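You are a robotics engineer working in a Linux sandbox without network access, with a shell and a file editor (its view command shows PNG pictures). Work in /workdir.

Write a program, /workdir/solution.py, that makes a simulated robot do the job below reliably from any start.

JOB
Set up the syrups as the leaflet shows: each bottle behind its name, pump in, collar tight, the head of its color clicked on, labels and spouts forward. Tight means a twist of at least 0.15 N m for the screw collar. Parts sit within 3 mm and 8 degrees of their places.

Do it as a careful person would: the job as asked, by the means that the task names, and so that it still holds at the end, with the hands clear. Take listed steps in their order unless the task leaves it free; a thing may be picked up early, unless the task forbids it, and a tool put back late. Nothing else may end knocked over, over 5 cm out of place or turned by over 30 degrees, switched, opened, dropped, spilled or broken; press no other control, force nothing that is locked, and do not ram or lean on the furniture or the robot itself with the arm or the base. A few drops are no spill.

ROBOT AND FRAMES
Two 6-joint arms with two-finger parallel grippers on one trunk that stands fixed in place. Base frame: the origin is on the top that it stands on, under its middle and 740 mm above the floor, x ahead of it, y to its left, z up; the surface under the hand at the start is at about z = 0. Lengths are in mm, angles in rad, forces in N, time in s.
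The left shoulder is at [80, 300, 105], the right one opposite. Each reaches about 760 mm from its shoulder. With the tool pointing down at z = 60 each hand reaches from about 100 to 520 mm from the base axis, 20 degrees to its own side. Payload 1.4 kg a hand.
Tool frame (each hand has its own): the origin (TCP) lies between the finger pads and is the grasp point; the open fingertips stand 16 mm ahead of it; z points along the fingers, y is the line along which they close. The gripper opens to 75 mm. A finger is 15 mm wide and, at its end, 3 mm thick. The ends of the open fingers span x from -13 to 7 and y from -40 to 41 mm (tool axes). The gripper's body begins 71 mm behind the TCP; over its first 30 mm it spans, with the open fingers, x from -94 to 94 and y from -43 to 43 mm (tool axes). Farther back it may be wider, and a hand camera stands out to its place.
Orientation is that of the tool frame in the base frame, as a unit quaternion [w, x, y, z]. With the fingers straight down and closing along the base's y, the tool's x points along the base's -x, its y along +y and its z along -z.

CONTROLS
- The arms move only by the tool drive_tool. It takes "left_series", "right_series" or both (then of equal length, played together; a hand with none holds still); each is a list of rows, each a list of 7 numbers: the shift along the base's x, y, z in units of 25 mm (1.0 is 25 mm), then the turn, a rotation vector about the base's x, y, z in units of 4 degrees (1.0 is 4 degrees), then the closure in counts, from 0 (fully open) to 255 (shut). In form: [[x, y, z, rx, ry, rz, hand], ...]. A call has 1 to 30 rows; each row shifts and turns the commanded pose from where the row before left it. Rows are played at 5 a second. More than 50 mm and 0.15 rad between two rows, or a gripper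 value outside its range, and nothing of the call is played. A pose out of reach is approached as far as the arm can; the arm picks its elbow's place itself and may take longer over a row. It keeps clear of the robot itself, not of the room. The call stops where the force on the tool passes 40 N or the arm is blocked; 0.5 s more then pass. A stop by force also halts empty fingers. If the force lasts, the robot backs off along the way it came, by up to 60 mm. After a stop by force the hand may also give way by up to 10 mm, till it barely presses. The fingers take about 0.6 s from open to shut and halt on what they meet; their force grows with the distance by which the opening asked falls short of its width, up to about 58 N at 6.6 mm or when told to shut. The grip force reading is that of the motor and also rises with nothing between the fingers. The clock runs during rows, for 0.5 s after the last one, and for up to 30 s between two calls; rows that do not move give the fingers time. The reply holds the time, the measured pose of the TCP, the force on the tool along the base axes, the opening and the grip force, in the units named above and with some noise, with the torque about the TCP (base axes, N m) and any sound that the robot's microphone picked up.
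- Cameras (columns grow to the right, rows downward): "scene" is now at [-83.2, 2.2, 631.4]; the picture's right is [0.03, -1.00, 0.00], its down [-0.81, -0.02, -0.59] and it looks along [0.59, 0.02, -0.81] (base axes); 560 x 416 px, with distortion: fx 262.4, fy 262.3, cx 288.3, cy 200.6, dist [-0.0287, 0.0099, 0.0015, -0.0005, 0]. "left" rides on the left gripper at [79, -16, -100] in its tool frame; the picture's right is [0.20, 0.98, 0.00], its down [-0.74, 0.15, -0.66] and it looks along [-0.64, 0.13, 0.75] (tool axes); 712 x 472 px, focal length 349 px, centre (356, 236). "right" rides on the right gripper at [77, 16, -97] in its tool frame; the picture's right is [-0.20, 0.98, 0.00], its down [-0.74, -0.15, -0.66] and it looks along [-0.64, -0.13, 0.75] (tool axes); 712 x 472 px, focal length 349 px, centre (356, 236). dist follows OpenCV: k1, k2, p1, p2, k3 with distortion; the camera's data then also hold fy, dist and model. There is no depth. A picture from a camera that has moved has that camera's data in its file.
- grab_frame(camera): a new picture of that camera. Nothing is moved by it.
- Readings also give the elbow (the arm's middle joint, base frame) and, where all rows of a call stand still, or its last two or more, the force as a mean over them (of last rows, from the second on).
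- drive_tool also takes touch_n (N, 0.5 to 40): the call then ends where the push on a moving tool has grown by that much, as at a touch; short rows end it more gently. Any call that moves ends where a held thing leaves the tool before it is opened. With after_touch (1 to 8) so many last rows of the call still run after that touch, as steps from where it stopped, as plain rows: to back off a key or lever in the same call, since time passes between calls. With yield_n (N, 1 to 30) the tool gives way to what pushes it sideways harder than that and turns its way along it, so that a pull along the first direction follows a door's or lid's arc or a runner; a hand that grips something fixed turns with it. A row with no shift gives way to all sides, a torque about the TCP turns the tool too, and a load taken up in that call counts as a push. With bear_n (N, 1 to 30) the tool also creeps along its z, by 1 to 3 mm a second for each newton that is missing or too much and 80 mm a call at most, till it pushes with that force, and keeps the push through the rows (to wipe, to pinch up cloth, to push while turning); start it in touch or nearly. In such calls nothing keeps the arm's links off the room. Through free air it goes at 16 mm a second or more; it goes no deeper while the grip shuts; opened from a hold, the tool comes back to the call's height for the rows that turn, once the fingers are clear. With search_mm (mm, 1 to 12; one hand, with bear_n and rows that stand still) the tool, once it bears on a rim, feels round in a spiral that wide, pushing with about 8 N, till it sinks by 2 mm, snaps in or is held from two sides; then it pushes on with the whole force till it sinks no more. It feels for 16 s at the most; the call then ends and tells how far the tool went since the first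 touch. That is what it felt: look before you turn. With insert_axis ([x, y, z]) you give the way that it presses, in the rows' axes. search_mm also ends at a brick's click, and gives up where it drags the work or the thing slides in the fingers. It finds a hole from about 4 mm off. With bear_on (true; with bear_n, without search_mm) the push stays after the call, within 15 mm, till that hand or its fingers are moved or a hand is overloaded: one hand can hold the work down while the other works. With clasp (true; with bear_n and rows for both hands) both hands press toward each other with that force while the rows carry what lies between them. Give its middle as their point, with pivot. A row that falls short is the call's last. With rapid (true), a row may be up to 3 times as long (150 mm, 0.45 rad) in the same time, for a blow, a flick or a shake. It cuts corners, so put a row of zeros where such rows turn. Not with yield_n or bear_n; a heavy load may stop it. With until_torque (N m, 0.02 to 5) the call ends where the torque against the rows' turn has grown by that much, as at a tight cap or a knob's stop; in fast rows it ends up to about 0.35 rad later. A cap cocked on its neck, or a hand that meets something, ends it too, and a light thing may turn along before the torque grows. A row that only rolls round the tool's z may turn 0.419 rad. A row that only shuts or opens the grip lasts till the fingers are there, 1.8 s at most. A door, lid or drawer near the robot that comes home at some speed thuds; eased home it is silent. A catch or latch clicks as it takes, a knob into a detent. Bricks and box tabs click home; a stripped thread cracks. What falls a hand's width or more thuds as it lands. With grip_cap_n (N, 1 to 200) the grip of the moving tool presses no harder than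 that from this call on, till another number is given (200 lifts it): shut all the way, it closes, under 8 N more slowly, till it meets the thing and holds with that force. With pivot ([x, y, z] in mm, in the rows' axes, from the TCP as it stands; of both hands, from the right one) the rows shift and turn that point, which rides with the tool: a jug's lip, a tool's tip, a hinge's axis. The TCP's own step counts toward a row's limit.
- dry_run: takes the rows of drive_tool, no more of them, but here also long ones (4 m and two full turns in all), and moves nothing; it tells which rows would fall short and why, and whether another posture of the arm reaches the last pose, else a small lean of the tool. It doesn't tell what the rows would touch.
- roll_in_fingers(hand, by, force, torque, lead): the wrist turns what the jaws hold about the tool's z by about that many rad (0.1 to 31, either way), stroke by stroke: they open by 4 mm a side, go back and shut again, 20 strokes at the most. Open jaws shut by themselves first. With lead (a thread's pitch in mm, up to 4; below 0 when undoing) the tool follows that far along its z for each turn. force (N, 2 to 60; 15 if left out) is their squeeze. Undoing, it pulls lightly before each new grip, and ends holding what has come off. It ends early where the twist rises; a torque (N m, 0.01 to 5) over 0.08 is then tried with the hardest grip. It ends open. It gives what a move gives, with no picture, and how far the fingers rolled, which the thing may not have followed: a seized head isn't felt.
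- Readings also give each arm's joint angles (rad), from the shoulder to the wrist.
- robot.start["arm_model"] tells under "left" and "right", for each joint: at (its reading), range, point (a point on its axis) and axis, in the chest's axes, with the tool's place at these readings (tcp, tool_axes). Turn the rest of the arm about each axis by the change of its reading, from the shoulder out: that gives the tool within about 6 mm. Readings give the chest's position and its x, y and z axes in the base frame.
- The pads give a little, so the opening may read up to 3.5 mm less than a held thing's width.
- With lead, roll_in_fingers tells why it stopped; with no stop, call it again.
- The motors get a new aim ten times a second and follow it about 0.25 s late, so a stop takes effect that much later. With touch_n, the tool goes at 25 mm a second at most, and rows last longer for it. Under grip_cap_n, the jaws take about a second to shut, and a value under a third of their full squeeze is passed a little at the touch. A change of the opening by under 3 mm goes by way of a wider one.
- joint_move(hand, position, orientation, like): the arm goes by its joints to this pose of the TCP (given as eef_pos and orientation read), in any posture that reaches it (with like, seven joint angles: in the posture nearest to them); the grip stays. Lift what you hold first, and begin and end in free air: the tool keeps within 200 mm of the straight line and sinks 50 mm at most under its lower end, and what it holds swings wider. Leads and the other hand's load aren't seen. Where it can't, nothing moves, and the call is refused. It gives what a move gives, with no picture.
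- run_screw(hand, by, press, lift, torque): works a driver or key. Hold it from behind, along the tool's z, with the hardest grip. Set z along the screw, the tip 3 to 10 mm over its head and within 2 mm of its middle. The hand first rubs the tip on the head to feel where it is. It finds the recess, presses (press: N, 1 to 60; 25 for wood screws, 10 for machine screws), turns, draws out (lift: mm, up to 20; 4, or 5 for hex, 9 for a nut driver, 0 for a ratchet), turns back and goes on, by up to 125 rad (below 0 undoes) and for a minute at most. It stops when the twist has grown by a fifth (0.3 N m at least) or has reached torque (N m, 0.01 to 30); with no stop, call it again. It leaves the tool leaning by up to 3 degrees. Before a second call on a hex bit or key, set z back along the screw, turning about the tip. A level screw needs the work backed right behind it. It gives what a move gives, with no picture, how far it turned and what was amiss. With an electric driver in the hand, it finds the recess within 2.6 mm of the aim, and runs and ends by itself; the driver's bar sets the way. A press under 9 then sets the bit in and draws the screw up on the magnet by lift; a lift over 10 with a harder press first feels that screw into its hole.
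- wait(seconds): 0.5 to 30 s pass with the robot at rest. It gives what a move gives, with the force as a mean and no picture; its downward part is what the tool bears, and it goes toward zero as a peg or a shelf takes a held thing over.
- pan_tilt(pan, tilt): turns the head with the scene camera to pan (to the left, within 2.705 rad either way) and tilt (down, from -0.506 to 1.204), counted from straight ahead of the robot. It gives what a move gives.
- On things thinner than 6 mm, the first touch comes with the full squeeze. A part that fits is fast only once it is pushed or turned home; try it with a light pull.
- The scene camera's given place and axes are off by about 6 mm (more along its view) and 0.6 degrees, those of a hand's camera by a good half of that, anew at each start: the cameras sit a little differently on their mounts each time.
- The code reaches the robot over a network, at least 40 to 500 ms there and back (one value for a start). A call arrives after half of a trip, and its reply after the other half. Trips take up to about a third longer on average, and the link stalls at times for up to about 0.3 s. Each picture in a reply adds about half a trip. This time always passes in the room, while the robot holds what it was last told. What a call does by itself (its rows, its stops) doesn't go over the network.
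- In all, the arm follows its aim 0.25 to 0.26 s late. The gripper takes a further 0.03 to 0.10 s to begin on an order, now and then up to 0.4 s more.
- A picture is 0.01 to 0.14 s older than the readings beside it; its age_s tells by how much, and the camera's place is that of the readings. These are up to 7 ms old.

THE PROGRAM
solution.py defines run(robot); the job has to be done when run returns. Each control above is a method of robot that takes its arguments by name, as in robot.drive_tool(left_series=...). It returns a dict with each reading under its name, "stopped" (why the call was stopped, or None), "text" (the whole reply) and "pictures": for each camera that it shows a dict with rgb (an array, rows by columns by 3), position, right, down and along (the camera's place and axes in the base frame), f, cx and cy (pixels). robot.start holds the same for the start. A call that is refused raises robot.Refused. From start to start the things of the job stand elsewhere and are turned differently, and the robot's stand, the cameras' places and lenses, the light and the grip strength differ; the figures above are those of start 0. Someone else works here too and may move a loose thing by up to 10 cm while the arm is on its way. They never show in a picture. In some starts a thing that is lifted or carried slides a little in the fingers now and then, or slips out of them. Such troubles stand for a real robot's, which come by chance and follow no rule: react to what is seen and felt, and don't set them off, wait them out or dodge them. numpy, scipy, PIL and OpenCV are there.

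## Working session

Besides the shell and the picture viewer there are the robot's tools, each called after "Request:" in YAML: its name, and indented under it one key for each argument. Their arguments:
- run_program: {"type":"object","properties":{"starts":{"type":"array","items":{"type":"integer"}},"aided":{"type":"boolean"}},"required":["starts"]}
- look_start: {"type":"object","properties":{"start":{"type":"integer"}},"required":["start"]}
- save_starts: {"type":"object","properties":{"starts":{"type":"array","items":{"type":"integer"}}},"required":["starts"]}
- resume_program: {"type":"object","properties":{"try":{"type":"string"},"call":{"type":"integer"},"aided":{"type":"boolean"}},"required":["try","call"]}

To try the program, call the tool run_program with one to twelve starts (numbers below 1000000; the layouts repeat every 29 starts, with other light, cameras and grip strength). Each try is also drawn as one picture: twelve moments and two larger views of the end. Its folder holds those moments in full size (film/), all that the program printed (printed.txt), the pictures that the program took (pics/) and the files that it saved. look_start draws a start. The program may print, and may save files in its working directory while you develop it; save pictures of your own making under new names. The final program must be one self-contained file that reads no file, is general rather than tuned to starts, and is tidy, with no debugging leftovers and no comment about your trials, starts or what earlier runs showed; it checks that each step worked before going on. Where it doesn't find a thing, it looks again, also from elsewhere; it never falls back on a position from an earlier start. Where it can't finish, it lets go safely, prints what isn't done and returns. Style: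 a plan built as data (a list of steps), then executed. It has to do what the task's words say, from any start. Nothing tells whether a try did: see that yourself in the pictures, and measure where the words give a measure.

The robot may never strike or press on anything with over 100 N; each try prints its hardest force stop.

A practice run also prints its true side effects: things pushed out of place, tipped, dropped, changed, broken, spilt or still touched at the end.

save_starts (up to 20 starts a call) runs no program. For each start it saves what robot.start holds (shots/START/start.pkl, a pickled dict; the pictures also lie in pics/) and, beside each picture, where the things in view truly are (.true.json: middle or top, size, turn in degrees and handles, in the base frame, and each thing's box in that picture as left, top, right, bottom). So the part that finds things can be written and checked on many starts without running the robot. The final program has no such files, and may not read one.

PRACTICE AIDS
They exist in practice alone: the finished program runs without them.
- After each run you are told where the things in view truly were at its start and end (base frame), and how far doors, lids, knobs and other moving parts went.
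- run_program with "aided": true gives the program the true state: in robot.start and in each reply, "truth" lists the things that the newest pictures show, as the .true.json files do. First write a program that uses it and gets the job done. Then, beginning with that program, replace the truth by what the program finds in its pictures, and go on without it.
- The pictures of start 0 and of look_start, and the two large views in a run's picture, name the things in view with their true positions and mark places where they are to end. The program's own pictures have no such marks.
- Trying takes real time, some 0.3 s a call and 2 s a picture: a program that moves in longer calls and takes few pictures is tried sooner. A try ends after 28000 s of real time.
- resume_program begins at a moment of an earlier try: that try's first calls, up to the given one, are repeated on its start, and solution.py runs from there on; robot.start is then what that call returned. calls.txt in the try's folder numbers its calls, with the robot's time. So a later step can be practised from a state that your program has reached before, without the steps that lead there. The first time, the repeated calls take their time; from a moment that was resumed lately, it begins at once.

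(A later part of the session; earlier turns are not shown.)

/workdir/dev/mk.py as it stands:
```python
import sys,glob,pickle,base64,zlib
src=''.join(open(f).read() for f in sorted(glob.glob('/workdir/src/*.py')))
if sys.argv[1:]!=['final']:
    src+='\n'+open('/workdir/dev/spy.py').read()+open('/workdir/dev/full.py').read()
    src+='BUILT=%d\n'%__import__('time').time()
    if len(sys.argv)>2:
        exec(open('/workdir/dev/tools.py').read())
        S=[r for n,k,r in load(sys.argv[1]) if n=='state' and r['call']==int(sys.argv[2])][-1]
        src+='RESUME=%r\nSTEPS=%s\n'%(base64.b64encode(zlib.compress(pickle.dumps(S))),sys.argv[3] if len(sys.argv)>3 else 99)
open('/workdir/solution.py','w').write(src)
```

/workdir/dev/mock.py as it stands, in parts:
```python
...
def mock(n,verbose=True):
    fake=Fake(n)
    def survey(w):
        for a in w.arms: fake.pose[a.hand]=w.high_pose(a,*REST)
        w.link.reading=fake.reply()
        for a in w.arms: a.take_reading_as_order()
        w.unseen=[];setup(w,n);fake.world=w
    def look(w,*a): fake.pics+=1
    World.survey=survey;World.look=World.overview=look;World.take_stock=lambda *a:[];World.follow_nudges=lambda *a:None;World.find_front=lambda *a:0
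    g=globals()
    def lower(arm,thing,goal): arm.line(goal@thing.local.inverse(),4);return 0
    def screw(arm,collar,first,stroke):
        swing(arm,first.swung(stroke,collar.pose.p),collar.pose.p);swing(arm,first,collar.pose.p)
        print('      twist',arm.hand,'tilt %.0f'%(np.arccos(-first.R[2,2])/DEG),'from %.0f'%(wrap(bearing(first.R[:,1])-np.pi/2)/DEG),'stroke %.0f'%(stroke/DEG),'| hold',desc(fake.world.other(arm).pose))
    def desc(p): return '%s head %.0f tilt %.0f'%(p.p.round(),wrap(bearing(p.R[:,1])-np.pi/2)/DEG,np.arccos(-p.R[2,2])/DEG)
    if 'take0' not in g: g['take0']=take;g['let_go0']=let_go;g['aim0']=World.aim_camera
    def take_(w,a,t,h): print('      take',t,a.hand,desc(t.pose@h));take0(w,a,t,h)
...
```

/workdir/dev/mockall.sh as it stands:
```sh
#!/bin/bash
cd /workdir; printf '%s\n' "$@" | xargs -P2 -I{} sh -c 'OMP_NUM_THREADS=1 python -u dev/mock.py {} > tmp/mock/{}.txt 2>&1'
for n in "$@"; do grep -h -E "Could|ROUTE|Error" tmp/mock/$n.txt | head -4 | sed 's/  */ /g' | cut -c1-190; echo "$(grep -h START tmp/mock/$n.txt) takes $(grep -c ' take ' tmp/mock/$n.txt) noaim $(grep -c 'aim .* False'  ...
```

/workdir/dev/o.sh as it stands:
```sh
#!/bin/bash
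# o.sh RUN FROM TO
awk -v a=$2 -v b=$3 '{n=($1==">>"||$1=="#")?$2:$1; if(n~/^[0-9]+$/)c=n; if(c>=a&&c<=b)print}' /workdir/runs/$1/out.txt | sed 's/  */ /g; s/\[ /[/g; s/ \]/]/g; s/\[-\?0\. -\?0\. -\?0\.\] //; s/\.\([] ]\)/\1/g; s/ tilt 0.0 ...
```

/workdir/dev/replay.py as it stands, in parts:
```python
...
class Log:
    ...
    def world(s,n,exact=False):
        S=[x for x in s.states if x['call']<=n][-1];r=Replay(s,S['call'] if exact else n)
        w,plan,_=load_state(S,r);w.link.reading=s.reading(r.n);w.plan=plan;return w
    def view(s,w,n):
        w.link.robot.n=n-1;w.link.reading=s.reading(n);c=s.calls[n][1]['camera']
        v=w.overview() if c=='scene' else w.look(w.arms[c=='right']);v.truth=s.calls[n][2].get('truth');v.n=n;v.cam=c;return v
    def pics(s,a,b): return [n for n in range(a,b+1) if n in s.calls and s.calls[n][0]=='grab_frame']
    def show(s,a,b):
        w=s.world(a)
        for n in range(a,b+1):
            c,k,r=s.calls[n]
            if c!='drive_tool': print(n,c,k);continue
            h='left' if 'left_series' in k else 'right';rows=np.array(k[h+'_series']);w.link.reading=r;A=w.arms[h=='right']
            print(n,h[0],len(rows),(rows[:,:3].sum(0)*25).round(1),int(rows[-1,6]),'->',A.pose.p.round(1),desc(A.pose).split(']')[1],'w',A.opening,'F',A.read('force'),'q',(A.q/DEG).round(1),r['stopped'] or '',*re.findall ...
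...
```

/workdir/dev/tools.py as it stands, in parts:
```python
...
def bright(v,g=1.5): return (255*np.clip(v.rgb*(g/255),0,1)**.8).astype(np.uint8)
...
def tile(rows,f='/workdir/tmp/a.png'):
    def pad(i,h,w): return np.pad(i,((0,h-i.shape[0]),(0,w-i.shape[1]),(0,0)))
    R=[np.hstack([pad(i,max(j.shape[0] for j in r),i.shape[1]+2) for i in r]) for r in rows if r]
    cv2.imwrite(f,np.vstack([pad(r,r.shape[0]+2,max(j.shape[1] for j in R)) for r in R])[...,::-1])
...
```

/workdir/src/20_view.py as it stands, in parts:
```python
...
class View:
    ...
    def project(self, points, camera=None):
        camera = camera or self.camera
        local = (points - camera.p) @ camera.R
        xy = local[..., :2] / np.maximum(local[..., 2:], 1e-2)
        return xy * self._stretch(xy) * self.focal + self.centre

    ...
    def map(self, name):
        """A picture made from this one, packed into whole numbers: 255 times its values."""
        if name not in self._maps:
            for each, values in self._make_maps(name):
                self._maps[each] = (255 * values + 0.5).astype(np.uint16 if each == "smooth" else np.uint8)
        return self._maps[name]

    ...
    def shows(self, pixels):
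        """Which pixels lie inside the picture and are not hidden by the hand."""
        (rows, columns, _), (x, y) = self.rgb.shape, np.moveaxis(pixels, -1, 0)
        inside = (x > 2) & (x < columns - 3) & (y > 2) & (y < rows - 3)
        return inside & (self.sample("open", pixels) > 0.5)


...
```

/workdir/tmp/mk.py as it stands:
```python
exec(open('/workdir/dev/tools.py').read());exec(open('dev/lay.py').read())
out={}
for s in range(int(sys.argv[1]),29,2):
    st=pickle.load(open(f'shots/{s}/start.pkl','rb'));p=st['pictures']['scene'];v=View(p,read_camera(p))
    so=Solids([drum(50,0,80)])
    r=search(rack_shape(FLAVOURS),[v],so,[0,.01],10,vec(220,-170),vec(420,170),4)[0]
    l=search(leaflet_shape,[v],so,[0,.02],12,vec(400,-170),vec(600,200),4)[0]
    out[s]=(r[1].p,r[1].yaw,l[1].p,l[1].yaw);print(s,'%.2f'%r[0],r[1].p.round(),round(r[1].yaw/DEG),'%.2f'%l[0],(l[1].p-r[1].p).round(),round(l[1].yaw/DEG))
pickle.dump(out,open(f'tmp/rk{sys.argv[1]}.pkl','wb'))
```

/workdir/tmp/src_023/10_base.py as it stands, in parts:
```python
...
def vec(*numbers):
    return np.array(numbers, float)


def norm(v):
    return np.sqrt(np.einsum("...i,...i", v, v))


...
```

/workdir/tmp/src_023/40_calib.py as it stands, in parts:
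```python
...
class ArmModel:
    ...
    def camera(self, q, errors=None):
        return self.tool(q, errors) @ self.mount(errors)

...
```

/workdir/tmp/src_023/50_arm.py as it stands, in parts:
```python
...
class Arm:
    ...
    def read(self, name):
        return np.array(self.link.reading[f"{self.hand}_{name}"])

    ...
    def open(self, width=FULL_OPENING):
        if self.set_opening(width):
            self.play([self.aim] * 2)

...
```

```bash
cd /workdir; for n in 10 18 23 62; do echo == $n; sed -n '/^>>.*see that/,$p' runs/024_start$n/out.txt | grep 'front\|swing\|DROP\|twist plan\|found\|Could\|^The' | sed 's/  */ /g; s/\[ /[/g; s/\.\([] ]\)/\1/g; s/err \[[^]]*\]//' | awk '/DROP/{d=1} !d||/DROP|Could|^The/' | cut -c1-130; done
```

```text
== 10
 338 front mint bottle 0.5 doubt 2 [ tilt 0.0/0.0 yaw 0/1]
 342 front mint head -29.8 doubt 0 [ tilt 0.0/1.0 yaw -30/-30]
 342 twist plan ('left', '[368 -71 225] h-60 t47', 40, '[368 -75 127] h56 t83')
 358 swing left [370 -71 224] h-30 t47 w 24.5 lag [-0 -0.4 -0.7] [0.2 0 -0.3] [-5.1 7.9 -2 ] [-0.08, -0.02, -0.15]
 368 front mint bottle 1.0 doubt 1 [ tilt 0.0/0.0 yaw 1/1]
 372 front mint head 2.5 doubt 2 [ tilt 0.0/0.0 yaw 3/0]
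DROP lavender head 20 [ tilt 0.0/0.0 yaw -112/-111]
DROP raspberry head 35 [ tilt 0.0/0.0 yaw -81/-81]
DROP lemon head 50 [ tilt 0.0/0.0 yaw -46/-46]
DROP collar 35 [ tilt 0.0/0.0 yaw 0/-34]
DROP collar 55 [ tilt 0.0/0.0 yaw 0/26]
== 18
 366 front mint bottle -0.0 doubt 1 [ tilt 0.0/0.0 yaw -0/1]
 370 front mint head -27.9 doubt 1 [ tilt 0.0/2.0 yaw -28/-29]
 370 twist plan ('left', '[381 -85 225] h-68 t47', 30, '[379 -87 127] h-0 t90')
 385 swing left [382 -85 225] h-40 t48 w 24.6 lag [0.6 -1.1 1.2] [-0.2 -0.5 -0.6] [-4 6.9 -0.1] [-0.08, -0.09, -0.11]
 395 front mint bottle -0.0 doubt 1 [ tilt 0.0/0.0 yaw -0/1]
 399 front mint head -0.3 doubt 4 [ tilt 0.0/1.0 yaw -0/-2]
DROP lavender head 20 [ tilt 0.0/0.0 yaw 41/41]
DROP raspberry head 35 [ tilt 0.0/0.0 yaw -173/-171]
DROP lemon head 50 [ tilt 0.0/0.0 yaw -11/-12]
DROP collar 35 [ tilt 0.0/0.0 yaw 0/-121]
DROP collar 55 [ tilt 0.0/0.0 yaw 0/13]
== 23
 325 front lemon bottle -1.0 doubt 1 [ tilt 0.0/0.0 yaw -1/-1]
 329 front lemon head 25.2 doubt 1 [ tilt 0.0/0.0 yaw 25/25]
 329 twist plan ('right', '[333 78 225] h65 t39', -30, '[332 81 127] h-8 t83')
 343 swing right [333 80 223] h39 t39 w 24.5 lag [0 0.8 0.7] [0 -0.5 0.5] [2.5 2.2 3.6] [0.03, -0.01, 0.11]
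 353 front lemon bottle -0.5 doubt 4 [ tilt 0.0/0.0 yaw -1/0]
 357 front lemon head -0.6 doubt 0 [ tilt 0.0/0.0 yaw -1/-1]
DROP lavender head 20 [ tilt 0.0/0.0 yaw -36/-37]
DROP mint head 35 [ tilt 0.0/0.0 yaw 26/26]
Could not drop head 0: a pose is out of the left arm's reach.
DROP collar 35 [ tilt 0.0/0.0 yaw 0/31]
The stand has shifted.
DROP collar 55 [ tilt 0.0/0.0 yaw 0/-35]
The stand has shifted.
== 62
 311 front mint bottle -2.0 doubt 1 [ tilt 0.0/0.0 yaw -2/-1]
 315 front mint head -30.4 doubt 0 [ tilt 0.0/1.0 yaw -30/-30]
 315 twist plan ('left', '[274 21 225] h-60 t39', 30, '[274 18 127] h32 t83')
 329 swing left [274 19 225] h-33 t39 w 24.5 lag [-1.7 -0.5 -0.2] [-0.2 0.3 -0.7] [-0.3 2.1 1.1] [-0.05, -0.01, -0.1]
 339 front mint bottle -1.0 doubt 1 [ tilt 0.0/0.0 yaw -1/-1]
 343 front mint head -3.6 doubt 3 [ tilt 0.0/1.0 yaw -4/-2]
DROP lavender head 20 [ tilt 0.0/0.0 yaw 5/5]
DROP raspberry head 35 [ tilt 0.0/0.0 yaw -35/-35]
DROP lemon head 50 [ tilt 0.0/0.0 yaw -9/-10]
DROP collar 35 [ tilt 0.0/0.0 yaw 0/17]
DROP collar 55 [ tilt 0.0/0.0 yaw 0/92]
```

```bash
cd /workdir; cat dev/spy.py | cut -c1-200; sed -i 's/World.find_front=lambda \*a:0/World.find_front=lambda *a:0;World.sighted=lambda *a:None/' dev/mock.py; grep -n 'def screw' dev/mock.py; sed -i 's/def screw(\(\w*\),\(\w*\),/def screw(\2,\1,/' dev/mock.py; dev/mockall.sh 3 10 | tail -8 | cut -c1-200; python dev/mk.py; df -h /workdir | tail -1
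```

```text
import sys,pickle,time,traceback
def slim(r):
    r=dict(r)
    if r.get('pictures'): r['pictures']={c:dict(p,rgb=cv2.imencode('.png',p['rgb'])[1]) for c,p in r['pictures'].items()}
    return r
class Spy:
    def __init__(s,robot): s.r=robot;s.start=robot.start;s.Refused=robot.Refused;s.n=0;s.truths=[];s.f=open('log.pk','wb');s.put(('start',{},slim(robot.start)))
    def put(s,e): pickle.dump(e,s.f);s.f.flush()
    def __getattr__(s,n):
        def f(**k):
            r=getattr(s.r,n)(**k);s.n+=1;s.put((n,k,slim(r)));s.last=r
            if n=='grab_frame' and r.get('truth'): s.truths=s.truths[-3:]+[r['truth']]
            extra=[l for l in r['text'].split('\n') if not l.startswith(('left_','right_','stops so far','clock','chest','head pan'))and 'allow a turn' not in l]
            if extra and n!='grab_frame': print('   #',s.n,extra)
            return r
        return f
59:    def screw(arm,collar,first,stroke):
START 3 clock 1026 calls 485 pics 245 cpu 102 takes 17 noaim 2 strokes 40 60 40 80
START 10 clock 923 calls 430 pics 235 cpu 95 takes 17 noaim 1 strokes 50 40 60 70
/dev/vda        252G  9.3G   72G  12% /
```

Request:
run_program:
  starts: [126,134,139,120,118,133,116,117,129,130,141,144]

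```text
start 126: the program ran to its end; ended at 2083 s after 1239 calls; force stops 0; side effects: none; picture: runs/025_start126/film.png
truly, at the start (base frame, mm): lemon syrup bottle middle [463.0, 418.0, 78.0], turned -70.0 degrees; syrup pump middle [553.0, -292.0, 94.0], turned -82.0 degrees; raspberry syrup bottle middle [444.0, 290.0, 78.0], turned -98.0 degrees; syrup pump middle [559.0, -341.0, 94.0], turned -82.0 degrees; mint syrup bottle middle [496.0, 174.0, 78.0], turned -97.0 degrees; syrup pump middle [566.0, -391.0, 94.0], turned -82.0 degrees; lavender syrup bottle middle [376.0, 194.0, 78.0], turned -74.0 degrees; syrup pump middle [573.0, -440.0, 94.0], turned -82.0 degrees; screw collar middle [341.0, -260.0, 10.0], turned -64.0 degrees; pump head middle [241.0, -42.0, 12.0], turned -136.0 degrees; screw collar middle [456.0, -289.0, 10.0], turned -67.0 degrees; pump head middle [272.0, 147.0, 12.0], turned -171.0 degrees; screw collar middle [345.0, -331.0, 10.0], turned -100.0 degrees; pump head middle [252.0, -150.0, 12.0], turned -125.0 degrees; pump head middle [264.0, 73.0, 12.0], turned 159.0 degrees; drying stand middle [563.0, -366.0, 68.0], turned -82.0 degrees
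truly, at the end (base frame, mm): lemon syrup bottle middle [385.0, 79.0, 94.0], turned -92.0 degrees; syrup pump middle [385.0, -160.0, 130.0], turned -65.0 degrees; raspberry syrup bottle middle [385.0, 1.0, 94.0], turned -89.0 degrees; syrup pump middle [384.0, -82.0, 130.0], turned -48.0 degrees; mint syrup bottle middle [384.0, -81.0, 94.0], turned -90.0 degrees; syrup pump middle [385.0, 1.0, 130.0], turned -40.0 degrees; lavender syrup bottle middle [385.0, -160.0, 94.0], turned -88.0 degrees; syrup pump middle [385.0, 78.0, 130.0], turned -42.0 degrees; screw collar middle [385.0, 1.0, 168.0], turned -86.0 degrees; pump head middle [371.0, 78.0, 215.0], turned -87.0 degrees; screw collar middle [385.0, 79.0, 168.0], turned -70.0 degrees; pump head middle [371.0, 1.0, 215.0], turned -90.0 degrees; screw collar middle [384.0, -81.0, 168.0], turned -81.0 degrees; pump head middle [370.0, -82.0, 215.0], turned -89.0 degrees; screw collar middle [385.0, -160.0, 168.0], turned -68.0 degrees; pump head middle [371.0, -160.0, 216.0], turned -90.0 degrees
The collar has been moved.
Could not slip a collar over the lavender pump: things have been moved.
All four syrups are set up.

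start 134: the program ran to its end; ended at 2013 s after 1305 calls; force stops 0; side effects: none; picture: runs/025_start134/film.png
truly, at the start (base frame, mm): lemon syrup bottle middle [517.0, 368.0, 78.0], turned -73.0 degrees; syrup pump middle [525.0, -297.0, 94.0], turned -83.0 degrees; raspberry syrup bottle middle [485.0, 280.0, 78.0], turned -110.0 degrees; syrup pump middle [531.0, -346.0, 94.0], turned -83.0 degrees; mint syrup bottle middle [475.0, 106.0, 78.0], turned -102.0 degrees; syrup pump middle [538.0, -396.0, 94.0], turned -83.0 degrees; lavender syrup bottle middle [326.0, 187.0, 78.0], turned -98.0 degrees; syrup pump middle [544.0, -445.0, 94.0], turned -83.0 degrees; screw collar middle [316.0, -258.0, 10.0], turned -108.0 degrees; pump head middle [241.0, -120.0, 12.0], turned -102.0 degrees; screw collar middle [333.0, -323.0, 10.0], turned 144.0 degrees; pump head middle [258.0, 113.0, 12.0], turned 99.0 degrees; screw collar middle [434.0, -398.0, 10.0], turned 173.0 degrees; pump head middle [233.0, -228.0, 12.0], turned 4.0 degrees; screw collar middle [403.0, -319.0, 10.0], turned -77.0 degrees; pump head middle [236.0, -7.0, 12.0], turned -49.0 degrees
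truly, at the end (base frame, mm): lemon syrup bottle middle [383.0, 80.0, 94.0], turned -91.0 degrees; syrup pump middle [385.0, -160.0, 130.0], turned -61.0 degrees; raspberry syrup bottle middle [384.0, 1.0, 94.0], turned -90.0 degrees; syrup pump middle [385.0, -81.0, 130.0], turned -50.0 degrees; mint syrup bottle middle [384.0, -81.0, 94.0], turned -92.0 degrees; syrup pump middle [384.0, 0.0, 130.0], turned -36.0 degrees; lavender syrup bottle middle [385.0, -160.0, 94.0], turned -91.0 degrees; syrup pump middle [383.0, 80.0, 130.0], turned -45.0 degrees; screw collar middle [383.0, 80.0, 168.0], turned -101.0 degrees; pump head middle [370.0, 80.0, 215.0], turned -90.0 degrees; screw collar middle [384.0, 1.0, 168.0], turned -168.0 degrees; pump head middle [370.0, 0.0, 215.0], turned -90.0 degrees; screw collar middle [385.0, -160.0, 168.0], turned 140.0 degrees; pump head middle [371.0, -81.0, 216.0], turned -90.0 degrees; screw collar middle [384.0, -81.0, 168.0], turned -71.0 degrees; pump head middle [371.0, -160.0, 216.0], turned -90.0 degrees
All four syrups are set up.

start 139: the program ran to its end; ended at 2056 s after 1179 calls; force stops 0; side effects: none; picture: runs/025_start139/film.png
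truly, at the start (base frame, mm): lemon syrup bottle middle [545.0, 329.0, 78.0], turned 164.0 degrees; syrup pump middle [447.0, -312.0, 94.0], turned -77.0 degrees; raspberry syrup bottle middle [356.0, 267.0, 78.0], turned -120.0 degrees; syrup pump middle [457.0, -361.0, 94.0], turned -77.0 degrees; mint syrup bottle middle [438.0, 193.0, 78.0], turned -76.0 degrees; syrup pump middle [469.0, -409.0, 94.0], turned -77.0 degrees; lavender syrup bottle middle [243.0, 209.0, 78.0], turned -117.0 degrees; syrup pump middle [480.0, -458.0, 94.0], turned -77.0 degrees; screw collar middle [441.0, -165.0, 10.0], turned -2.0 degrees; pump head middle [190.0, -89.0, 12.0], turned -88.0 degrees; screw collar middle [236.0, -284.0, 10.0], turned -125.0 degrees; pump head middle [324.0, 184.0, 12.0], turned 108.0 degrees; screw collar middle [303.0, -335.0, 10.0], turned -59.0 degrees; pump head middle [185.0, -171.0, 12.0], turned -64.0 degrees; screw collar middle [212.0, -349.0, 10.0], turned -86.0 degrees; pump head middle [212.0, 34.0, 12.0], turned -127.0 degrees
truly, at the end (base frame, mm): lemon syrup bottle middle [335.0, 81.0, 94.0], turned -92.0 degrees; syrup pump middle [334.0, -160.0, 130.0], turned -53.0 degrees; raspberry syrup bottle middle [334.0, -1.0, 94.0], turned -91.0 degrees; syrup pump middle [335.0, -80.0, 130.0], turned -30.0 degrees; mint syrup bottle middle [335.0, -80.0, 94.0], turned -90.0 degrees; syrup pump middle [335.0, -1.0, 130.0], turned -28.0 degrees; lavender syrup bottle middle [334.0, -160.0, 94.0], turned -91.0 degrees; syrup pump middle [334.0, 80.0, 130.0], turned -31.0 degrees; screw collar middle [335.0, -80.0, 168.0], turned -45.0 degrees; pump head middle [320.0, 80.0, 215.0], turned -91.0 degrees; screw collar middle [334.0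, -1.0, 168.0], turned -149.0 degrees; pump head middle [321.0, 0.0, 215.0], turned -92.0 degrees; screw collar middle [334.0, -160.0, 168.0], turned -26.0 degrees; pump head middle [321.0, -80.0, 215.0], turned -90.0 degrees; screw collar middle [335.0, 81.0, 168.0], turned 19.0 degrees; pump head middle [320.0, -160.0, 215.0], turned -90.0 degrees
All four syrups are set up.

start 120: the program ran to its end; ended at 3977 s after 2431 calls; force stops 0; side effects: none; picture: runs/025_start120/film.png
truly, at the start (base frame, mm): lemon syrup bottle middle [347.0, 466.0, 78.0], turned 166.0 degrees; syrup pump middle [471.0, -207.0, 94.0], turned -109.0 degrees; raspberry syrup bottle middle [447.0, 383.0, 78.0], turned -69.0 degrees; syrup pump middle [455.0, -254.0, 94.0], turned -109.0 degrees; mint syrup bottle middle [396.0, 239.0, 78.0], turned -84.0 degrees; syrup pump middle [438.0, -301.0, 94.0], turned -109.0 degrees; lavender syrup bottle middle [229.0, 313.0, 78.0], turned -60.0 degrees; syrup pump middle [422.0, -349.0, 94.0], turned -109.0 degrees; screw collar middle [371.0, -50.0, 10.0], turned -106.0 degrees; pump head middle [130.0, 15.0, 12.0], turned -100.0 degrees; screw collar middle [270.0, -231.0, 10.0], turned -108.0 degrees; pump head middle [160.0, 186.0, 12.0], turned -125.0 degrees; screw collar middle [233.0, -300.0, 10.0], turned -73.0 degrees; pump head middle [132.0, -90.0, 12.0], turned -89.0 degrees; screw collar middle [330.0, -282.0, 10.0], turned 2.0 degrees; pump head middle [158.0, 80.0, 12.0], turned -85.0 degrees
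truly, at the end (base frame, mm): lemon syrup bottle middle [285.0, 179.0, 94.0], turned -90.0 degrees; syrup pump middle [287.0, 179.0, 130.0], turned -81.0 degrees; raspberry syrup bottle middle [285.0, 99.0, 94.0], turned -90.0 degrees; syrup pump middle [287.0, 99.0, 130.0], turned -45.0 degrees; mint syrup bottle middle [285.0, 20.0, 94.0], turned -90.0 degrees; syrup pump middle [286.0, 22.0, 130.0], turned -45.0 degrees; lavender syrup bottle middle [285.0, -59.0, 94.0], turned -89.0 degrees; syrup pump middle [284.0, -59.0, 130.0], turned -47.0 degrees; screw collar middle [371.0, -50.0, 10.0], turned -106.0 degrees; pump head middle [130.0, 15.0, 12.0], turned -100.0 degrees; screw collar middle [387.0, -153.0, 10.0], turned -49.0 degrees; pump head middle [160.0, 186.0, 12.0], turned -125.0 degrees; screw collar middle [233.0, -300.0, 10.0], turned -73.0 degrees; pump head middle [132.0, -90.0, 12.0], turned -89.0 degrees; screw collar middle [285.0, -59.0, 168.0], turned 41.0 degrees; pump head middle [270.0, -59.0, 215.0], turned -90.0 degrees
Could not stand the lemon bottle behind its name: the grip was lost.
Could not slip a collar over the mint pump: the grip was lost.
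Could not slip a collar over the raspberry pump: the collar did not go into its place.
Could not slip a collar over the raspberry pump: the collar did not go into its place.
Could not slip a collar over the raspberry pump: the collar did not go into its place.
Could not slip a collar over the raspberry pump: the collar did not go into its place.
Could not slip a collar over the raspberry pump: the collar did not go into its place.
Could not slip a collar over the lemon pump: the collar did not go into its place.

start 118: the program ran to its end; ended at 1906 s after 1159 calls; force stops 0; side effects: none; picture: runs/025_start118/film.png
truly, at the start (base frame, mm): lemon syrup bottle middle [566.0, 464.0, 78.0], turned 54.0 degrees; syrup pump middle [436.0, -222.0, 94.0], turned -88.0 degrees; raspberry syrup bottle middle [444.0, 409.0, 78.0], turned -31.0 degrees; syrup pump middle [438.0, -272.0, 94.0], turned -88.0 degrees; mint syrup bottle middle [444.0, 321.0, 78.0], turned -55.0 degrees; syrup pump middle [440.0, -322.0, 94.0], turned -88.0 degrees; lavender syrup bottle middle [298.0, 325.0, 78.0], turned -63.0 degrees; syrup pump middle [442.0, -372.0, 94.0], turned -88.0 degrees; screw collar middle [309.0, -140.0, 10.0], turned -87.0 degrees; pump head middle [176.0, 26.0, 12.0], turned -71.0 degrees; screw collar middle [209.0, -248.0, 10.0], turned -62.0 degrees; pump head middle [197.0, 290.0, 12.0], turned 149.0 degrees; screw collar middle [201.0, -164.0, 10.0], turned -68.0 degrees; pump head middle [191.0, -65.0, 12.0], turned -82.0 degrees; screw collar middle [321.0, -247.0, 10.0], turned 86.0 degrees; pump head middle [185.0, 145.0, 12.0], turned -130.0 degrees
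truly, at the end (base frame, mm): lemon syrup bottle middle [335.0, 179.0, 94.0], turned -89.0 degrees; syrup pump middle [334.0, 20.0, 130.0], turned -71.0 degrees; raspberry syrup bottle middle [335.0, 101.0, 94.0], turned -87.0 degrees; syrup pump middle [335.0, -59.0, 130.0], turned -51.0 degrees; mint syrup bottle middle [335.0, 20.0, 94.0], turned -92.0 degrees; syrup pump middle [335.0, 100.0, 130.0], turned -39.0 degrees; lavender syrup bottle middle [335.0, -60.0, 94.0], turned -93.0 degrees; syrup pump middle [335.0, 180.0, 130.0], turned -48.0 degrees; screw collar middle [335.0, 20.0, 168.0], turned -121.0 degrees; pump head middle [321.0, 179.0, 215.0], turned -88.0 degrees; screw collar middle [335.0, 179.0, 168.0], turned -42.0 degrees; pump head middle [321.0, 100.0, 215.0], turned -90.0 degrees; screw collar middle [335.0, 101.0, 168.0], turned -42.0 degrees; pump head middle [321.0, 19.0, 215.0], turned -90.0 degrees; screw collar middle [335.0, -60.0, 168.0], turned 104.0 degrees; pump head middle [321.0, -60.0, 215.0], turned -89.0 degrees
All four syrups are set up.

start 133: the program ran to its end; ended at 2261 s after 1284 calls; force stops 0; side effects: none; picture: runs/025_start133/film.png
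truly, at the start (base frame, mm): lemon syrup bottle middle [403.0, 305.0, 78.0], turned 107.0 degrees; syrup pump middle [474.0, -370.0, 94.0], turned -77.0 degrees; raspberry syrup bottle middle [390.0, 215.0, 78.0], turned -65.0 degrees; syrup pump middle [477.0, -420.0, 94.0], turned -87.0 degrees; mint syrup bottle middle [438.0, 102.0, 78.0], turned -81.0 degrees; syrup pump middle [479.0, -470.0, 94.0], turned -87.0 degrees; lavender syrup bottle middle [354.0, 127.0, 78.0], turned -102.0 degrees; syrup pump middle [482.0, -520.0, 94.0], turned -87.0 degrees; screw collar middle [438.0, -182.0, 10.0], turned -92.0 degrees; pump head middle [175.0, -130.0, 12.0], turned -96.0 degrees; screw collar middle [213.0, -279.0, 10.0], turned -113.0 degrees; pump head middle [171.0, 26.0, 12.0], turned -147.0 degrees; screw collar middle [189.0, -421.0, 10.0], turned -83.0 degrees; pump head middle [177.0, -219.0, 12.0], turned -68.0 degrees; screw collar middle [260.0, -411.0, 10.0], turned -56.0 degrees; pump head middle [175.0, -44.0, 12.0], turned -74.0 degrees
truly, at the end (base frame, mm): lemon syrup bottle middle [333.0, 30.0, 94.0], turned -89.0 degrees; syrup pump middle [334.0, -211.0, 130.0], turned -46.0 degrees; raspberry syrup bottle middle [335.0, -49.0, 94.0], turned -89.0 degrees; syrup pump middle [334.0, -131.0, 130.0], turned -39.0 degrees; mint syrup bottle middle [334.0, -131.0, 94.0], turned -90.0 degrees; syrup pump middle [335.0, -50.0, 130.0], turned -22.0 degrees; lavender syrup bottle middle [334.0, -210.0, 94.0], turned -89.0 degrees; syrup pump middle [333.0, 30.0, 130.0], turned -19.0 degrees; screw collar middle [335.0, -49.0, 168.0], turned -165.0 degrees; pump head middle [319.0, 30.0, 215.0], turned -90.0 degrees; screw collar middle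 [333.0, 30.0, 168.0], turned -25.0 degrees; pump head middle [321.0, -50.0, 215.0], turned -90.0 degrees; screw collar middle [334.0, -131.0, 168.0], turned -15.0 degrees; pump head middle [320.0, -131.0, 215.0], turned -91.0 degrees; screw collar middle [334.0, -210.0, 168.0], turned -1.0 degrees; pump head middle [321.0, -211.0, 215.0], turned -90.0 degrees
The mint head has been moved.
Could not click the mint head on: things have been moved.
All four syrups are set up.

start 116: the program ran to its end; ended at 2004 s after 1222 calls; force stops 0; side effects: none; picture: runs/025_start116/film.png
truly, at the start (base frame, mm): lemon syrup bottle middle [402.0, 411.0, 78.0], turned -87.0 degrees; syrup pump middle [476.0, -253.0, 94.0], turned -61.0 degrees; raspberry syrup bottle middle [473.0, 334.0, 78.0], turned -112.0 degrees; syrup pump middle [501.0, -296.0, 94.0], turned -61.0 degrees; mint syrup bottle middle [447.0, 219.0, 78.0], turned -87.0 degrees; syrup pump middle [525.0, -340.0, 94.0], turned -61.0 degrees; lavender syrup bottle middle [332.0, 252.0, 78.0], turned 129.0 degrees; syrup pump middle [550.0, -383.0, 94.0], turned -61.0 degrees; screw collar middle [215.0, -112.0, 10.0], turned -125.0 degrees; pump head middle [160.0, 4.0, 12.0], turned -93.0 degrees; screw collar middle [429.0, -160.0, 10.0], turned -122.0 degrees; pump head middle [173.0, 114.0, 12.0], turned 135.0 degrees; screw collar middle [380.0, -304.0, 10.0], turned -56.0 degrees; pump head middle [205.0, -181.0, 12.0], turned 3.0 degrees; screw collar middle [313.0, -440.0, 10.0], turned -109.0 degrees; pump head middle [223.0, 26.0, 12.0], turned 6.0 degrees
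truly, at the end (base frame, mm): lemon syrup bottle middle [335.0, 129.0, 94.0], turned -91.0 degrees; syrup pump middle [335.0, -111.0, 130.0], turned -34.0 degrees; raspberry syrup bottle middle [333.0, 50.0, 94.0], turned -85.0 degrees; syrup pump middle [335.0, -30.0, 130.0], turned -21.0 degrees; mint syrup bottle middle [334.0, -30.0, 94.0], turned -90.0 degrees; syrup pump middle [333.0, 49.0, 130.0], turned -8.0 degrees; lavender syrup bottle middle [335.0, -111.0, 94.0], turned -92.0 degrees; syrup pump middle [334.0, 128.0, 130.0], turned -21.0 degrees; screw collar middle [333.0, 50.0, 168.0], turned -150.0 degrees; pump head middle [320.0, 128.0, 215.0], turned -90.0 degrees; screw collar middle [335.0, 129.0, 168.0], turned -107.0 degrees; pump head middle [319.0, 48.0, 214.0], turned -86.0 degrees; screw collar middle [335.0, -111.0, 168.0], turned -33.0 degrees; pump head middle [321.0, -30.0, 215.0], turned -90.0 degrees; screw collar middle [335.0, -30.0, 168.0], turned -102.0 degrees; pump head middle [321.0, -111.0, 215.0], turned -89.0 degrees
The raspberry head has been moved.
Could not click the raspberry head on: things have been moved.
All four syrups are set up.

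start 117: the program ran to its end; ended at 2119 s after 1166 calls; force stops 0; side effects: none; picture: runs/025_start117/film.png
truly, at the start (base frame, mm): lemon syrup bottle middle [383.0, 437.0, 78.0], turned 96.0 degrees; syrup pump middle [543.0, -297.0, 94.0], turned -102.0 degrees; raspberry syrup bottle middle [427.0, 336.0, 78.0], turned -73.0 degrees; syrup pump middle [532.0, -346.0, 94.0], turned -102.0 degrees; mint syrup bottle middle [503.0, 140.0, 78.0], turned -89.0 degrees; syrup pump middle [522.0, -395.0, 94.0], turned -102.0 degrees; lavender syrup bottle middle [311.0, 209.0, 78.0], turned 166.0 degrees; syrup pump middle [512.0, -444.0, 94.0], turned -102.0 degrees; screw collar middle [343.0, -252.0, 10.0], turned -66.0 degrees; pump head middle [248.0, -97.0, 12.0], turned -106.0 degrees; screw collar middle [279.0, -287.0, 10.0], turned -71.0 degrees; pump head middle [271.0, 92.0, 12.0], turned -60.0 degrees; screw collar middle [426.0, -296.0, 10.0], turned -87.0 degrees; pump head middle [244.0, -198.0, 12.0], turned -59.0 degrees; screw collar middle [397.0, -397.0, 10.0], turned 5.0 degrees; pump head middle [252.0, -23.0, 12.0], turned -126.0 degrees
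truly, at the end (base frame, mm): lemon syrup bottle middle [385.0, 80.0, 94.0], turned -89.0 degrees; syrup pump middle [384.0, 80.0, 130.0], turned -72.0 degrees; raspberry syrup bottle middle [385.0, 1.0, 94.0], turned -91.0 degrees; syrup pump middle [384.0, -81.0, 130.0], turned -70.0 degrees; mint syrup bottle middle [384.0, -81.0, 94.0], turned -90.0 degrees; syrup pump middle [384.0, -162.0, 130.0], turned -70.0 degrees; lavender syrup bottle middle [385.0, -161.0, 94.0], turned -89.0 degrees; syrup pump middle [385.0, 0.0, 130.0], turned -50.0 degrees; screw collar middle [385.0, 1.0, 168.0], turned -50.0 degrees; pump head middle [370.0, 80.0, 215.0], turned -91.0 degrees; screw collar middle [385.0, 80.0, 168.0], turned -78.0 degrees; pump head middle [371.0, 0.0, 215.0], turned -90.0 degrees; screw collar middle [385.0, -161.0, 168.0], turned -85.0 degrees; pump head middle [370.0, -81.0, 215.0], turned -89.0 degrees; screw collar middle [384.0, -81.0, 168.0], turned 51.0 degrees; pump head middle [370.0, -162.0, 215.0], turned -90.0 degrees
All four syrups are set up.

start 129: the program ran to its end; ended at 2414 s after 1205 calls; force stops 0; side effects: none; picture: runs/025_start129/film.png
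truly, at the start (base frame, mm): lemon syrup bottle middle [361.0, 502.0, 78.0], turned 54.0 degrees; syrup pump middle [489.0, -129.0, 94.0], turned -89.0 degrees; raspberry syrup bottle middle [451.0, 426.0, 78.0], turned -131.0 degrees; syrup pump middle [489.0, -179.0, 94.0], turned -89.0 degrees; mint syrup bottle middle [488.0, 241.0, 78.0], turned -99.0 degrees; syrup pump middle [490.0, -229.0, 94.0], turned -89.0 degrees; lavender syrup bottle middle [337.0, 286.0, 78.0], turned -103.0 degrees; syrup pump middle [490.0, -279.0, 94.0], turned -89.0 degrees; screw collar middle [321.0, -143.0, 10.0], turned -107.0 degrees; pump head middle [251.0, -9.0, 12.0], turned -146.0 degrees; screw collar middle [309.0, -251.0, 10.0], turned 114.0 degrees; pump head middle [156.0, 103.0, 12.0], turned -98.0 degrees; screw collar middle [393.0, -244.0, 10.0], turned -78.0 degrees; pump head middle [242.0, -84.0, 12.0], turned 51.0 degrees; screw collar middle [270.0, -340.0, 10.0], turned -73.0 degrees; pump head middle [251.0, 124.0, 12.0], turned -78.0 degrees
truly, at the end (base frame, mm): lemon syrup bottle middle [384.0, 179.0, 94.0], turned -90.0 degrees; syrup pump middle [384.0, 179.0, 130.0], turned -75.0 degrees; raspberry syrup bottle middle [385.0, 100.0, 94.0], turned -90.0 degrees; syrup pump middle [385.0, 99.0, 130.0], turned -73.0 degrees; mint syrup bottle middle [384.0, 19.0, 94.0], turned -89.0 degrees; syrup pump middle [384.0, 19.0, 130.0], turned -60.0 degrees; lavender syrup bottle middle [385.0, -60.0, 94.0], turned -87.0 degrees; syrup pump middle [385.0, -61.0, 130.0], turned -49.0 degrees; screw collar middle [384.0, 19.0, 168.0], turned -100.0 degrees; pump head middle [370.0, 179.0, 216.0], turned -89.0 degrees; screw collar middle [385.0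, 100.0, 168.0], turned 158.0 degrees; pump head middle [371.0, 99.0, 215.0], turned -90.0 degrees; screw collar middle [385.0, -60.0, 168.0], turned -50.0 degrees; pump head middle [370.0, 19.0, 215.0], turned -90.0 degrees; screw collar middle [384.0, 179.0, 168.0], turned -32.0 degrees; pump head middle [372.0, -61.0, 215.0], turned -89.0 degrees
All four syrups are set up.

start 130: the program ran to its end; ended at 1962 s after 1170 calls; force stops 0; side effects: none; picture: runs/025_start130/film.png
truly, at the start (base frame, mm): lemon syrup bottle middle [443.0, 365.0, 78.0], turned -97.0 degrees; syrup pump middle [517.0, -304.0, 94.0], turned -102.0 degrees; raspberry syrup bottle middle [488.0, 261.0, 78.0], turned -68.0 degrees; syrup pump middle [507.0, -353.0, 94.0], turned -102.0 degrees; mint syrup bottle middle [497.0, 109.0, 78.0], turned -94.0 degrees; syrup pump middle [496.0, -402.0, 94.0], turned -102.0 degrees; lavender syrup bottle middle [376.0, 234.0, 78.0], turned -174.0 degrees; syrup pump middle [485.0, -451.0, 94.0], turned -102.0 degrees; screw collar middle [380.0, -247.0, 10.0], turned 13.0 degrees; pump head middle [224.0, -89.0, 12.0], turned -99.0 degrees; screw collar middle [499.0, -212.0, 10.0], turned -64.0 degrees; pump head middle [167.0, 1.0, 12.0], turned 145.0 degrees; screw collar middle [264.0, -337.0, 10.0], turned 118.0 degrees; pump head middle [244.0, -211.0, 12.0], turned -46.0 degrees; screw collar middle [328.0, -408.0, 10.0], turned -81.0 degrees; pump head middle [264.0, 78.0, 12.0], turned -154.0 degrees
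truly, at the end (base frame, mm): lemon syrup bottle middle [384.0, 79.0, 94.0], turned -92.0 degrees; syrup pump middle [385.0, -161.0, 130.0], turned -83.0 degrees; raspberry syrup bottle middle [385.0, -1.0, 94.0], turned -88.0 degrees; syrup pump middle [384.0, 78.0, 130.0], turned -58.0 degrees; mint syrup bottle middle [384.0, -81.0, 94.0], turned -88.0 degrees; syrup pump middle [384.0, -81.0, 130.0], turned -50.0 degrees; lavender syrup bottle middle [384.0, -161.0, 94.0], turned -90.0 degrees; syrup pump middle [385.0, -2.0, 130.0], turned -51.0 degrees; screw collar middle [385.0, -1.0, 168.0], turned -1.0 degrees; pump head middle [371.0, 78.0, 215.0], turned -90.0 degrees; screw collar middle [384.0, 79.0, 168.0], turned 51.0 degrees; pump head middle [371.0, -2.0, 214.0], turned -89.0 degrees; screw collar middle [384.0, -81.0, 168.0], turned -176.0 degrees; pump head middle [370.0, -81.0, 215.0], turned -89.0 degrees; screw collar middle [384.0, -161.0, 168.0], turned -57.0 degrees; pump head middle [371.0, -161.0, 215.0], turned -90.0 degrees
Could not put a pump into the lavender bottle: the pump is not where it should be.
All four syrups are set up.

start 141: the program ran to its end; ended at 2034 s after 1237 calls; force stops 0; side effects: none; picture: runs/025_start141/film.png
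truly, at the start (base frame, mm): lemon syrup bottle middle [439.0, 450.0, 78.0], turned -107.0 degrees; syrup pump middle [505.0, -219.0, 94.0], turned -96.0 degrees; raspberry syrup bottle middle [561.0, 385.0, 78.0], turned -78.0 degrees; syrup pump middle [501.0, -269.0, 94.0], turned -96.0 degrees; mint syrup bottle middle [428.0, 357.0, 78.0], turned -88.0 degrees; syrup pump middle [497.0, -319.0, 94.0], turned -89.0 degrees; lavender syrup bottle middle [328.0, 320.0, 78.0], turned -121.0 degrees; syrup pump middle [491.0, -368.0, 94.0], turned -96.0 degrees; screw collar middle [337.0, -147.0, 10.0], turned 172.0 degrees; pump head middle [264.0, 37.0, 12.0], turned -108.0 degrees; screw collar middle [410.0, -180.0, 10.0], turned -78.0 degrees; pump head middle [252.0, 219.0, 12.0], turned 39.0 degrees; screw collar middle [252.0, -284.0, 10.0], turned -122.0 degrees; pump head middle [267.0, -48.0, 12.0], turned -108.0 degrees; screw collar middle [351.0, -277.0, 10.0], turned -2.0 degrees; pump head middle [213.0, 93.0, 12.0], turned -98.0 degrees
truly, at the end (base frame, mm): lemon syrup bottle middle [385.0, 181.0, 94.0], turned -89.0 degrees; syrup pump middle [385.0, 180.0, 130.0], turned -77.0 degrees; raspberry syrup bottle middle [384.0, 99.0, 94.0], turned -90.0 degrees; syrup pump middle [385.0, 99.0, 130.0], turned -69.0 degrees; mint syrup bottle middle [385.0, 20.0, 94.0], turned -90.0 degrees; syrup pump middle [385.0, 20.0, 130.0], turned -40.0 degrees; lavender syrup bottle middle [385.0, -60.0, 94.0], turned -89.0 degrees; syrup pump middle [385.0, -60.0, 130.0], turned -52.0 degrees; screw collar middle [385.0, 20.0, 168.0], turned 169.0 degrees; pump head middle [371.0, 180.0, 215.0], turned -90.0 degrees; screw collar middle [385.0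, -60.0, 168.0], turned -71.0 degrees; pump head middle [371.0, 99.0, 215.0], turned -90.0 degrees; screw collar middle [385.0, 181.0, 168.0], turned -82.0 degrees; pump head middle [372.0, 20.0, 215.0], turned -90.0 degrees; screw collar middle [384.0, 99.0, 168.0], turned 61.0 degrees; pump head middle [371.0, -60.0, 215.0], turned -90.0 degrees
All four syrups are set up.

start 144: the program ran to its end; ended at 2149 s after 1152 calls; force stops 0; side effects: none; picture: runs/025_start144/film.png
truly, at the start (base frame, mm): lemon syrup bottle middle [395.0, 438.0, 78.0], turned 65.0 degrees; syrup pump middle [483.0, -274.0, 94.0], turned -56.0 degrees; raspberry syrup bottle middle [542.0, 362.0, 78.0], turned -168.0 degrees; syrup pump middle [511.0, -316.0, 94.0], turned -56.0 degrees; mint syrup bottle middle [494.0, 256.0, 78.0], turned -89.0 degrees; syrup pump middle [538.0, -357.0, 94.0], turned -56.0 degrees; lavender syrup bottle middle [399.0, 251.0, 78.0], turned -69.0 degrees; syrup pump middle [566.0, -399.0, 94.0], turned -56.0 degrees; screw collar middle [469.0, -98.0, 10.0], turned -121.0 degrees; pump head middle [264.0, 16.0, 12.0], turned 10.0 degrees; screw collar middle [263.0, -262.0, 10.0], turned -70.0 degrees; pump head middle [124.0, 81.0, 12.0], turned 15.0 degrees; screw collar middle [364.0, -289.0, 10.0], turned -64.0 degrees; pump head middle [262.0, -144.0, 12.0], turned -88.0 degrees; screw collar middle [379.0, -443.0, 10.0], turned -54.0 degrees; pump head middle [227.0, 165.0, 12.0], turned -148.0 degrees
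truly, at the end (base frame, mm): lemon syrup bottle middle [384.0, 129.0, 94.0], turned -91.0 degrees; syrup pump middle [385.0, -111.0, 130.0], turned -31.0 degrees; raspberry syrup bottle middle [385.0, 49.0, 94.0], turned -90.0 degrees; syrup pump middle [385.0, -30.0, 130.0], turned -27.0 degrees; mint syrup bottle middle [385.0, -30.0, 94.0], turned -89.0 degrees; syrup pump middle [385.0, 50.0, 130.0], turned -21.0 degrees; lavender syrup bottle middle [385.0, -111.0, 94.0], turned -88.0 degrees; syrup pump middle [384.0, 128.0, 130.0], turned -21.0 degrees; screw collar middle [384.0, 129.0, 168.0], turned -66.0 degrees; pump head middle [370.0, 129.0, 215.0], turned -91.0 degrees; screw collar middle [385.0, 49.0, 168.0], turned 17.0 degrees; pump head middle [371.0, 50.0, 215.0], turned -90.0 degrees; screw collar middle [385.0, -30.0, 168.0], turned -33.0 degrees; pump head middle [371.0, -30.0, 215.0], turned -90.0 degrees; screw collar middle [385.0, -111.0, 168.0], turned -19.0 degrees; pump head middle [371.0, -111.0, 215.0], turned -89.0 degrees
All four syrups are set up.
```

```bash
cd /workdir; cp -r src tmp/src_025; grep -n '^>>.*collar over\|^Could' runs/025_start120/out.txt | head -12 | cut -c1-130; a=$(grep '^>>.*collar over the lav' runs/025_start120/out.txt | head -1 | cut -d' ' -f2); dev/o.sh 025_start120 $a $((a+165)) | cut -c1-150 | head -75
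```

```text
79:Could not stand the lemon bottle behind its name: the grip was lost.
201:>> 552 t=990 cpu=195 wall=1996 slip a collar over the lavender pump
215:>> 596 t=1061 cpu=203 wall=2105 slip a collar over the mint pump
222:Could not slip a collar over the mint pump: the grip was lost.
227:>> 616 t=1101 cpu=211 wall=2161 slip a collar over the raspberry pump
251:Could not slip a collar over the raspberry pump: the collar did not go into its place.
252:>> 714 t=1252 cpu=218 wall=2451 slip a collar over the raspberry pump
281:Could not slip a collar over the raspberry pump: the collar did not go into its place.
282:>> 822 t=1413 cpu=228 wall=2737 slip a collar over the raspberry pump
311:Could not slip a collar over the raspberry pump: the collar did not go into its place.
312:>> 934 t=1579 cpu=238 wall=3020 slip a collar over the raspberry pump
341:Could not slip a collar over the raspberry pump: the collar did not go into its place.
 552 over seat pump -0.4 
Done: put a pump into the lemon bottle.
>> 552 t=990 cpu=195 wall=1996 slip a collar over the lavender pump
 553 close_on collar right [315 -287 22] h0 t31
 556 confirm collar [0.8 -0.6 0] 
 559 confirm collar [0.9 0.3 0.2] 
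 560 closed 34.9 [1.2 -0.3 1.5] [0 -0.2 0]
 562 aim left True dist 242 off 11 elev 8
 566 hold collar [-1.5 0.3 -0.5] [-0.1 -0.3 -0] pres [[0.72, 0.79], [0.74, 0.69]] 
 566 site [2.2 0.3 0.3] 
 570 hold collar [0 -0.2 0.6] [-0.2 -0.1 -0] pres [[0.73, 0.77], [0.74, 0.69]] 
 570 site [1.8 0.7 0.4] 
 571 lower from [0.8 -0.5 60.5] [-0.2 0.4 -0.2] right [276 -65 248] h49 t31
 591 lowered -0.3 [2.2 1.6 -0.3] [0.9 -0.7 -0] lag [0.8 1.6 3.9] [0.9 -0.7 0] [-3.1 -2.4 7.8]
 596 over seat collar -0.9 
Done: slip a collar over the lavender pump.
>> 596 t=1061 cpu=203 wall=2105 slip a collar over the mint pump
 597 close_on collar right [255 -234 22] h-20 t31
 599 confirm collar [1.2 -0.6 0.2] 
 601 confirm collar [0.1 0.1 0.2] 
 602 closed 34.9 [-0.3 1.5 -1.4] [-0.2 -0.1 0.3]
 604 aim left True dist 189 off 14 elev -22
 # 606 ['stopped in row 11 (right hand): the held thing left the tool; the commanded pose is now the measured one']
Could not slip a collar over the mint pump: the grip was lost.
 609 hunt collar [298 -127 180]
 611 aim left True dist 308 off 19 elev 23
 613 aim right True dist 307 off 4 elev 39
 616 found collar None [376 -110 0] 
>> 616 t=1101 cpu=211 wall=2161 slip a collar over the raspberry pump
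 617 close_on collar left [376 -107 22] h-87 t31
 620 confirm collar [0.8 0.7 -0.1] 
 623 confirm collar [-2.1 -0.8 0.4] 
 631 closed 34.5 [-0.1 -0 -0.1] [0.4 0.1 0.2]
 635 aim right True dist 238 off 7 elev 9
 637 hold collar [2.8 -2 3.9] [0.4 0.5 -0] pres [[0.8, 0.6], [0.45, 0.85]] 
 637 site [0.9 0.8 0.1] 
 640 hold collar [0.1 -0.3 0.5] [-0.2 -0.2 -0] pres [[0.67, 0.58], [0.53, 0.81]] 
 640 site [1.4 1 0.1] 
 640 lower from [-0.1 0 61.6] [-0.1 -0.3 0.1] left [271 101 243] h-40 t31
 657 lowered 11.0 [4 -4.5 11] [-1.5 -1.1 0.1] lag [2.4 -3 4] [-1 -0.7 -0.1] [1.1 -0.3 9.5]
 662 hold collar [-0.1 0.2 0.4] [0.2 0.2 -0] pres [[0.8, 0.58], [0.51, 0.81]] 
 662 site [1.7 -1.4 0.5] 
 666 hold collar [-0.4 -0.1 -0.3] [-0 -0.1 -0] pres [[0.61, 0.58], [0.54, 0.81]] 
 666 site [2.2 -1 0.5] 
 667 lower from [-0.4 -0.2 60.5] [-0.4 0.2 0.3] left [272 98 243] h-40 t31
 684 lowered 11.1 [4.6 -5.5 11.1] [-1.5 -1.4 0.2] lag [3.7 -3.9 4.5] [-1.2 -1.1 0] [-0.5 0.1 8.3]
 689 hold collar [0.8 0.2 -0.2] [0.2 0.1 -0] pres [[0.8, 0.58], [0.47, 0.83]] 
 689 site [1.7 -1.3 0.6] 
 693 hold collar [-0.1 -0.6 -0.1] pres [[0.65, 0.58], [0.56, 0.83]] 
 693 site [1.6 -1.3 0.7] 
 693 lower from [0 -0.6 60.3] [0.4 0.2 0.1] left [271 98 243] h-40 t31
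 710 lowered 9.9 [3.5 -4 9.9] [-1.5 -1.3 0] lag [2 -1.8 3.6] [-1 -0.9 -0] [-0.6 2.6 6.8]
Could not slip a collar over the raspberry pump: the collar did not go into its place.
>> 714 t=1252 cpu=218 wall=2451 slip a collar over the raspberry pump
 716 aim right False dist 570 off 20 elev 20
```

```bash
cd /workdir; rm -f tmp/a.png; grep -B6 -A6 '^Could' runs/025_start130/out.txt | sed 's/  */ /g' | cut -c1-140; cat > tmp/q.py <<'E'
exec(open('/workdir/dev/replay.py').read())
def crop(v,p,r=45,S=200):
    c=v.project(vec(*p));h=int(np.clip(r*v.focal[0]/norm(vec(*p)-v.camera.p),12,200))
    im=cv2.getRectSubPix(bright(v,1.8),(2*h,2*h),tuple(map(float,c)));im=cv2.resize(im,(S,S),interpolation=cv2.INTER_CUBIC)
    return np.ascontiguousarray(im[::-1,::-1]) if v.tool else im
if __name__=='__main__':
    L=Log('025_start120');w=L.world(616);rows=[[crop(L.view(w,n),(376,-110,10),32) for n in L.pics(610,624)[1:]]+[crop(L.view(w,n),(258,-235,10),32) for n in (599,601)]];L.show(606,606)
    for run in ('024_start10','024_start18','024_start23','024_start62'):
        L=Log(run);N=max(L.calls);w=L.world(N);P=L.pics(N-130,N);seen={}
        for n in P:
            for t in L.calls[n][2].get('truth') or []:
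                if t.get('tilt',0)>20 and t['centre'][2]<20: seen.setdefault((tuple(np.round(t['centre'])),t['tilt'],t['yaw']),[]).append(n);tt=t
        for k,ns in seen.items():
            V=sorted([L.view(w,n) for n in ns],key=lambda v:norm(v.camera.p-k[0])+1e3*(not v.shows(v.project(vec(*k[0])))));print(run,k,[v.n for v in V[:4]])
            if len(rows[-1])>5: rows.append([])
            rows[-1]+=[crop(v,k[0]) for v in V[:4]]
    print(tt);tile(rows)
E
python tmp/q.py | sed 's/np.float64//g' | cut -c1-330; cp tmp/q.py tmp/crop.py
```

```text
 263 front lemon bottle -2.5 doubt 2 
Done: turn the lemon label forward.
>> 263 t=421 cpu=146 wall=1248 put a pump into the lavender bottle
 264 close_on pump right [ 493. -405. 155.] h-13 t48
 267 confirm pump [-0.5 -2.3 0.2] [0. 0. 0.3] 
 270 confirm pump [0.8 2.7 0.1] [ 0. 0. -0.3] 
Could not put a pump into the lavender bottle: the pump is not where it should be.
 277 hunt pump [ 495. -405. 9.]
 278 aim left False dist 642 off 7 elev 3
 280 aim right True dist 310 off 3 elev 23
 283 found pump stand [ 495. -405. 9.] 
>> 283 t=448 cpu=152 wall=1293 put a pump into the mint bottle
 284 close_on pump right [ 493. -405. 155.] h-13 t48
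606 r 19 [ 14.  251.6 207.7] 255 -> [ 293.4 -130.5  201. ]  h13 t30 w 0.4 F [2.3 2.3 1.9] q [ 37.3 -11.9  99.8  59.7   8.2  21.2] stopped in row 11 (right hand): the held thing left the tool; the commanded pose is now the measured one
024_start10 (((289.0), (34.0), (9.0)), 85, 11.0) [419, 410, 416, 430]
024_start10 (((322.0), (182.0), (9.0)), 85, 51.0) [409, 410, 431, 470]
024_start18 (((224.0), (-141.0), (9.0)), 85, -57.0) [474, 457, 456, 451]
024_start23 (((226.0), (-200.0), (9.0)), 85, 89.0) [422, 420, 393, 434]
024_start62 (((140.0), (-73.0), (12.0)), 180, 169.0) [398, 397, 416, 392]
{'name': 'pump head', 'centre': [140.0, -73.0, 12.0], 'size': [26.0, 54.0, 24.0], 'yaw': 169.0, 'tilt': 180, 'foot_top_z': [0.0, 24.0]}
```

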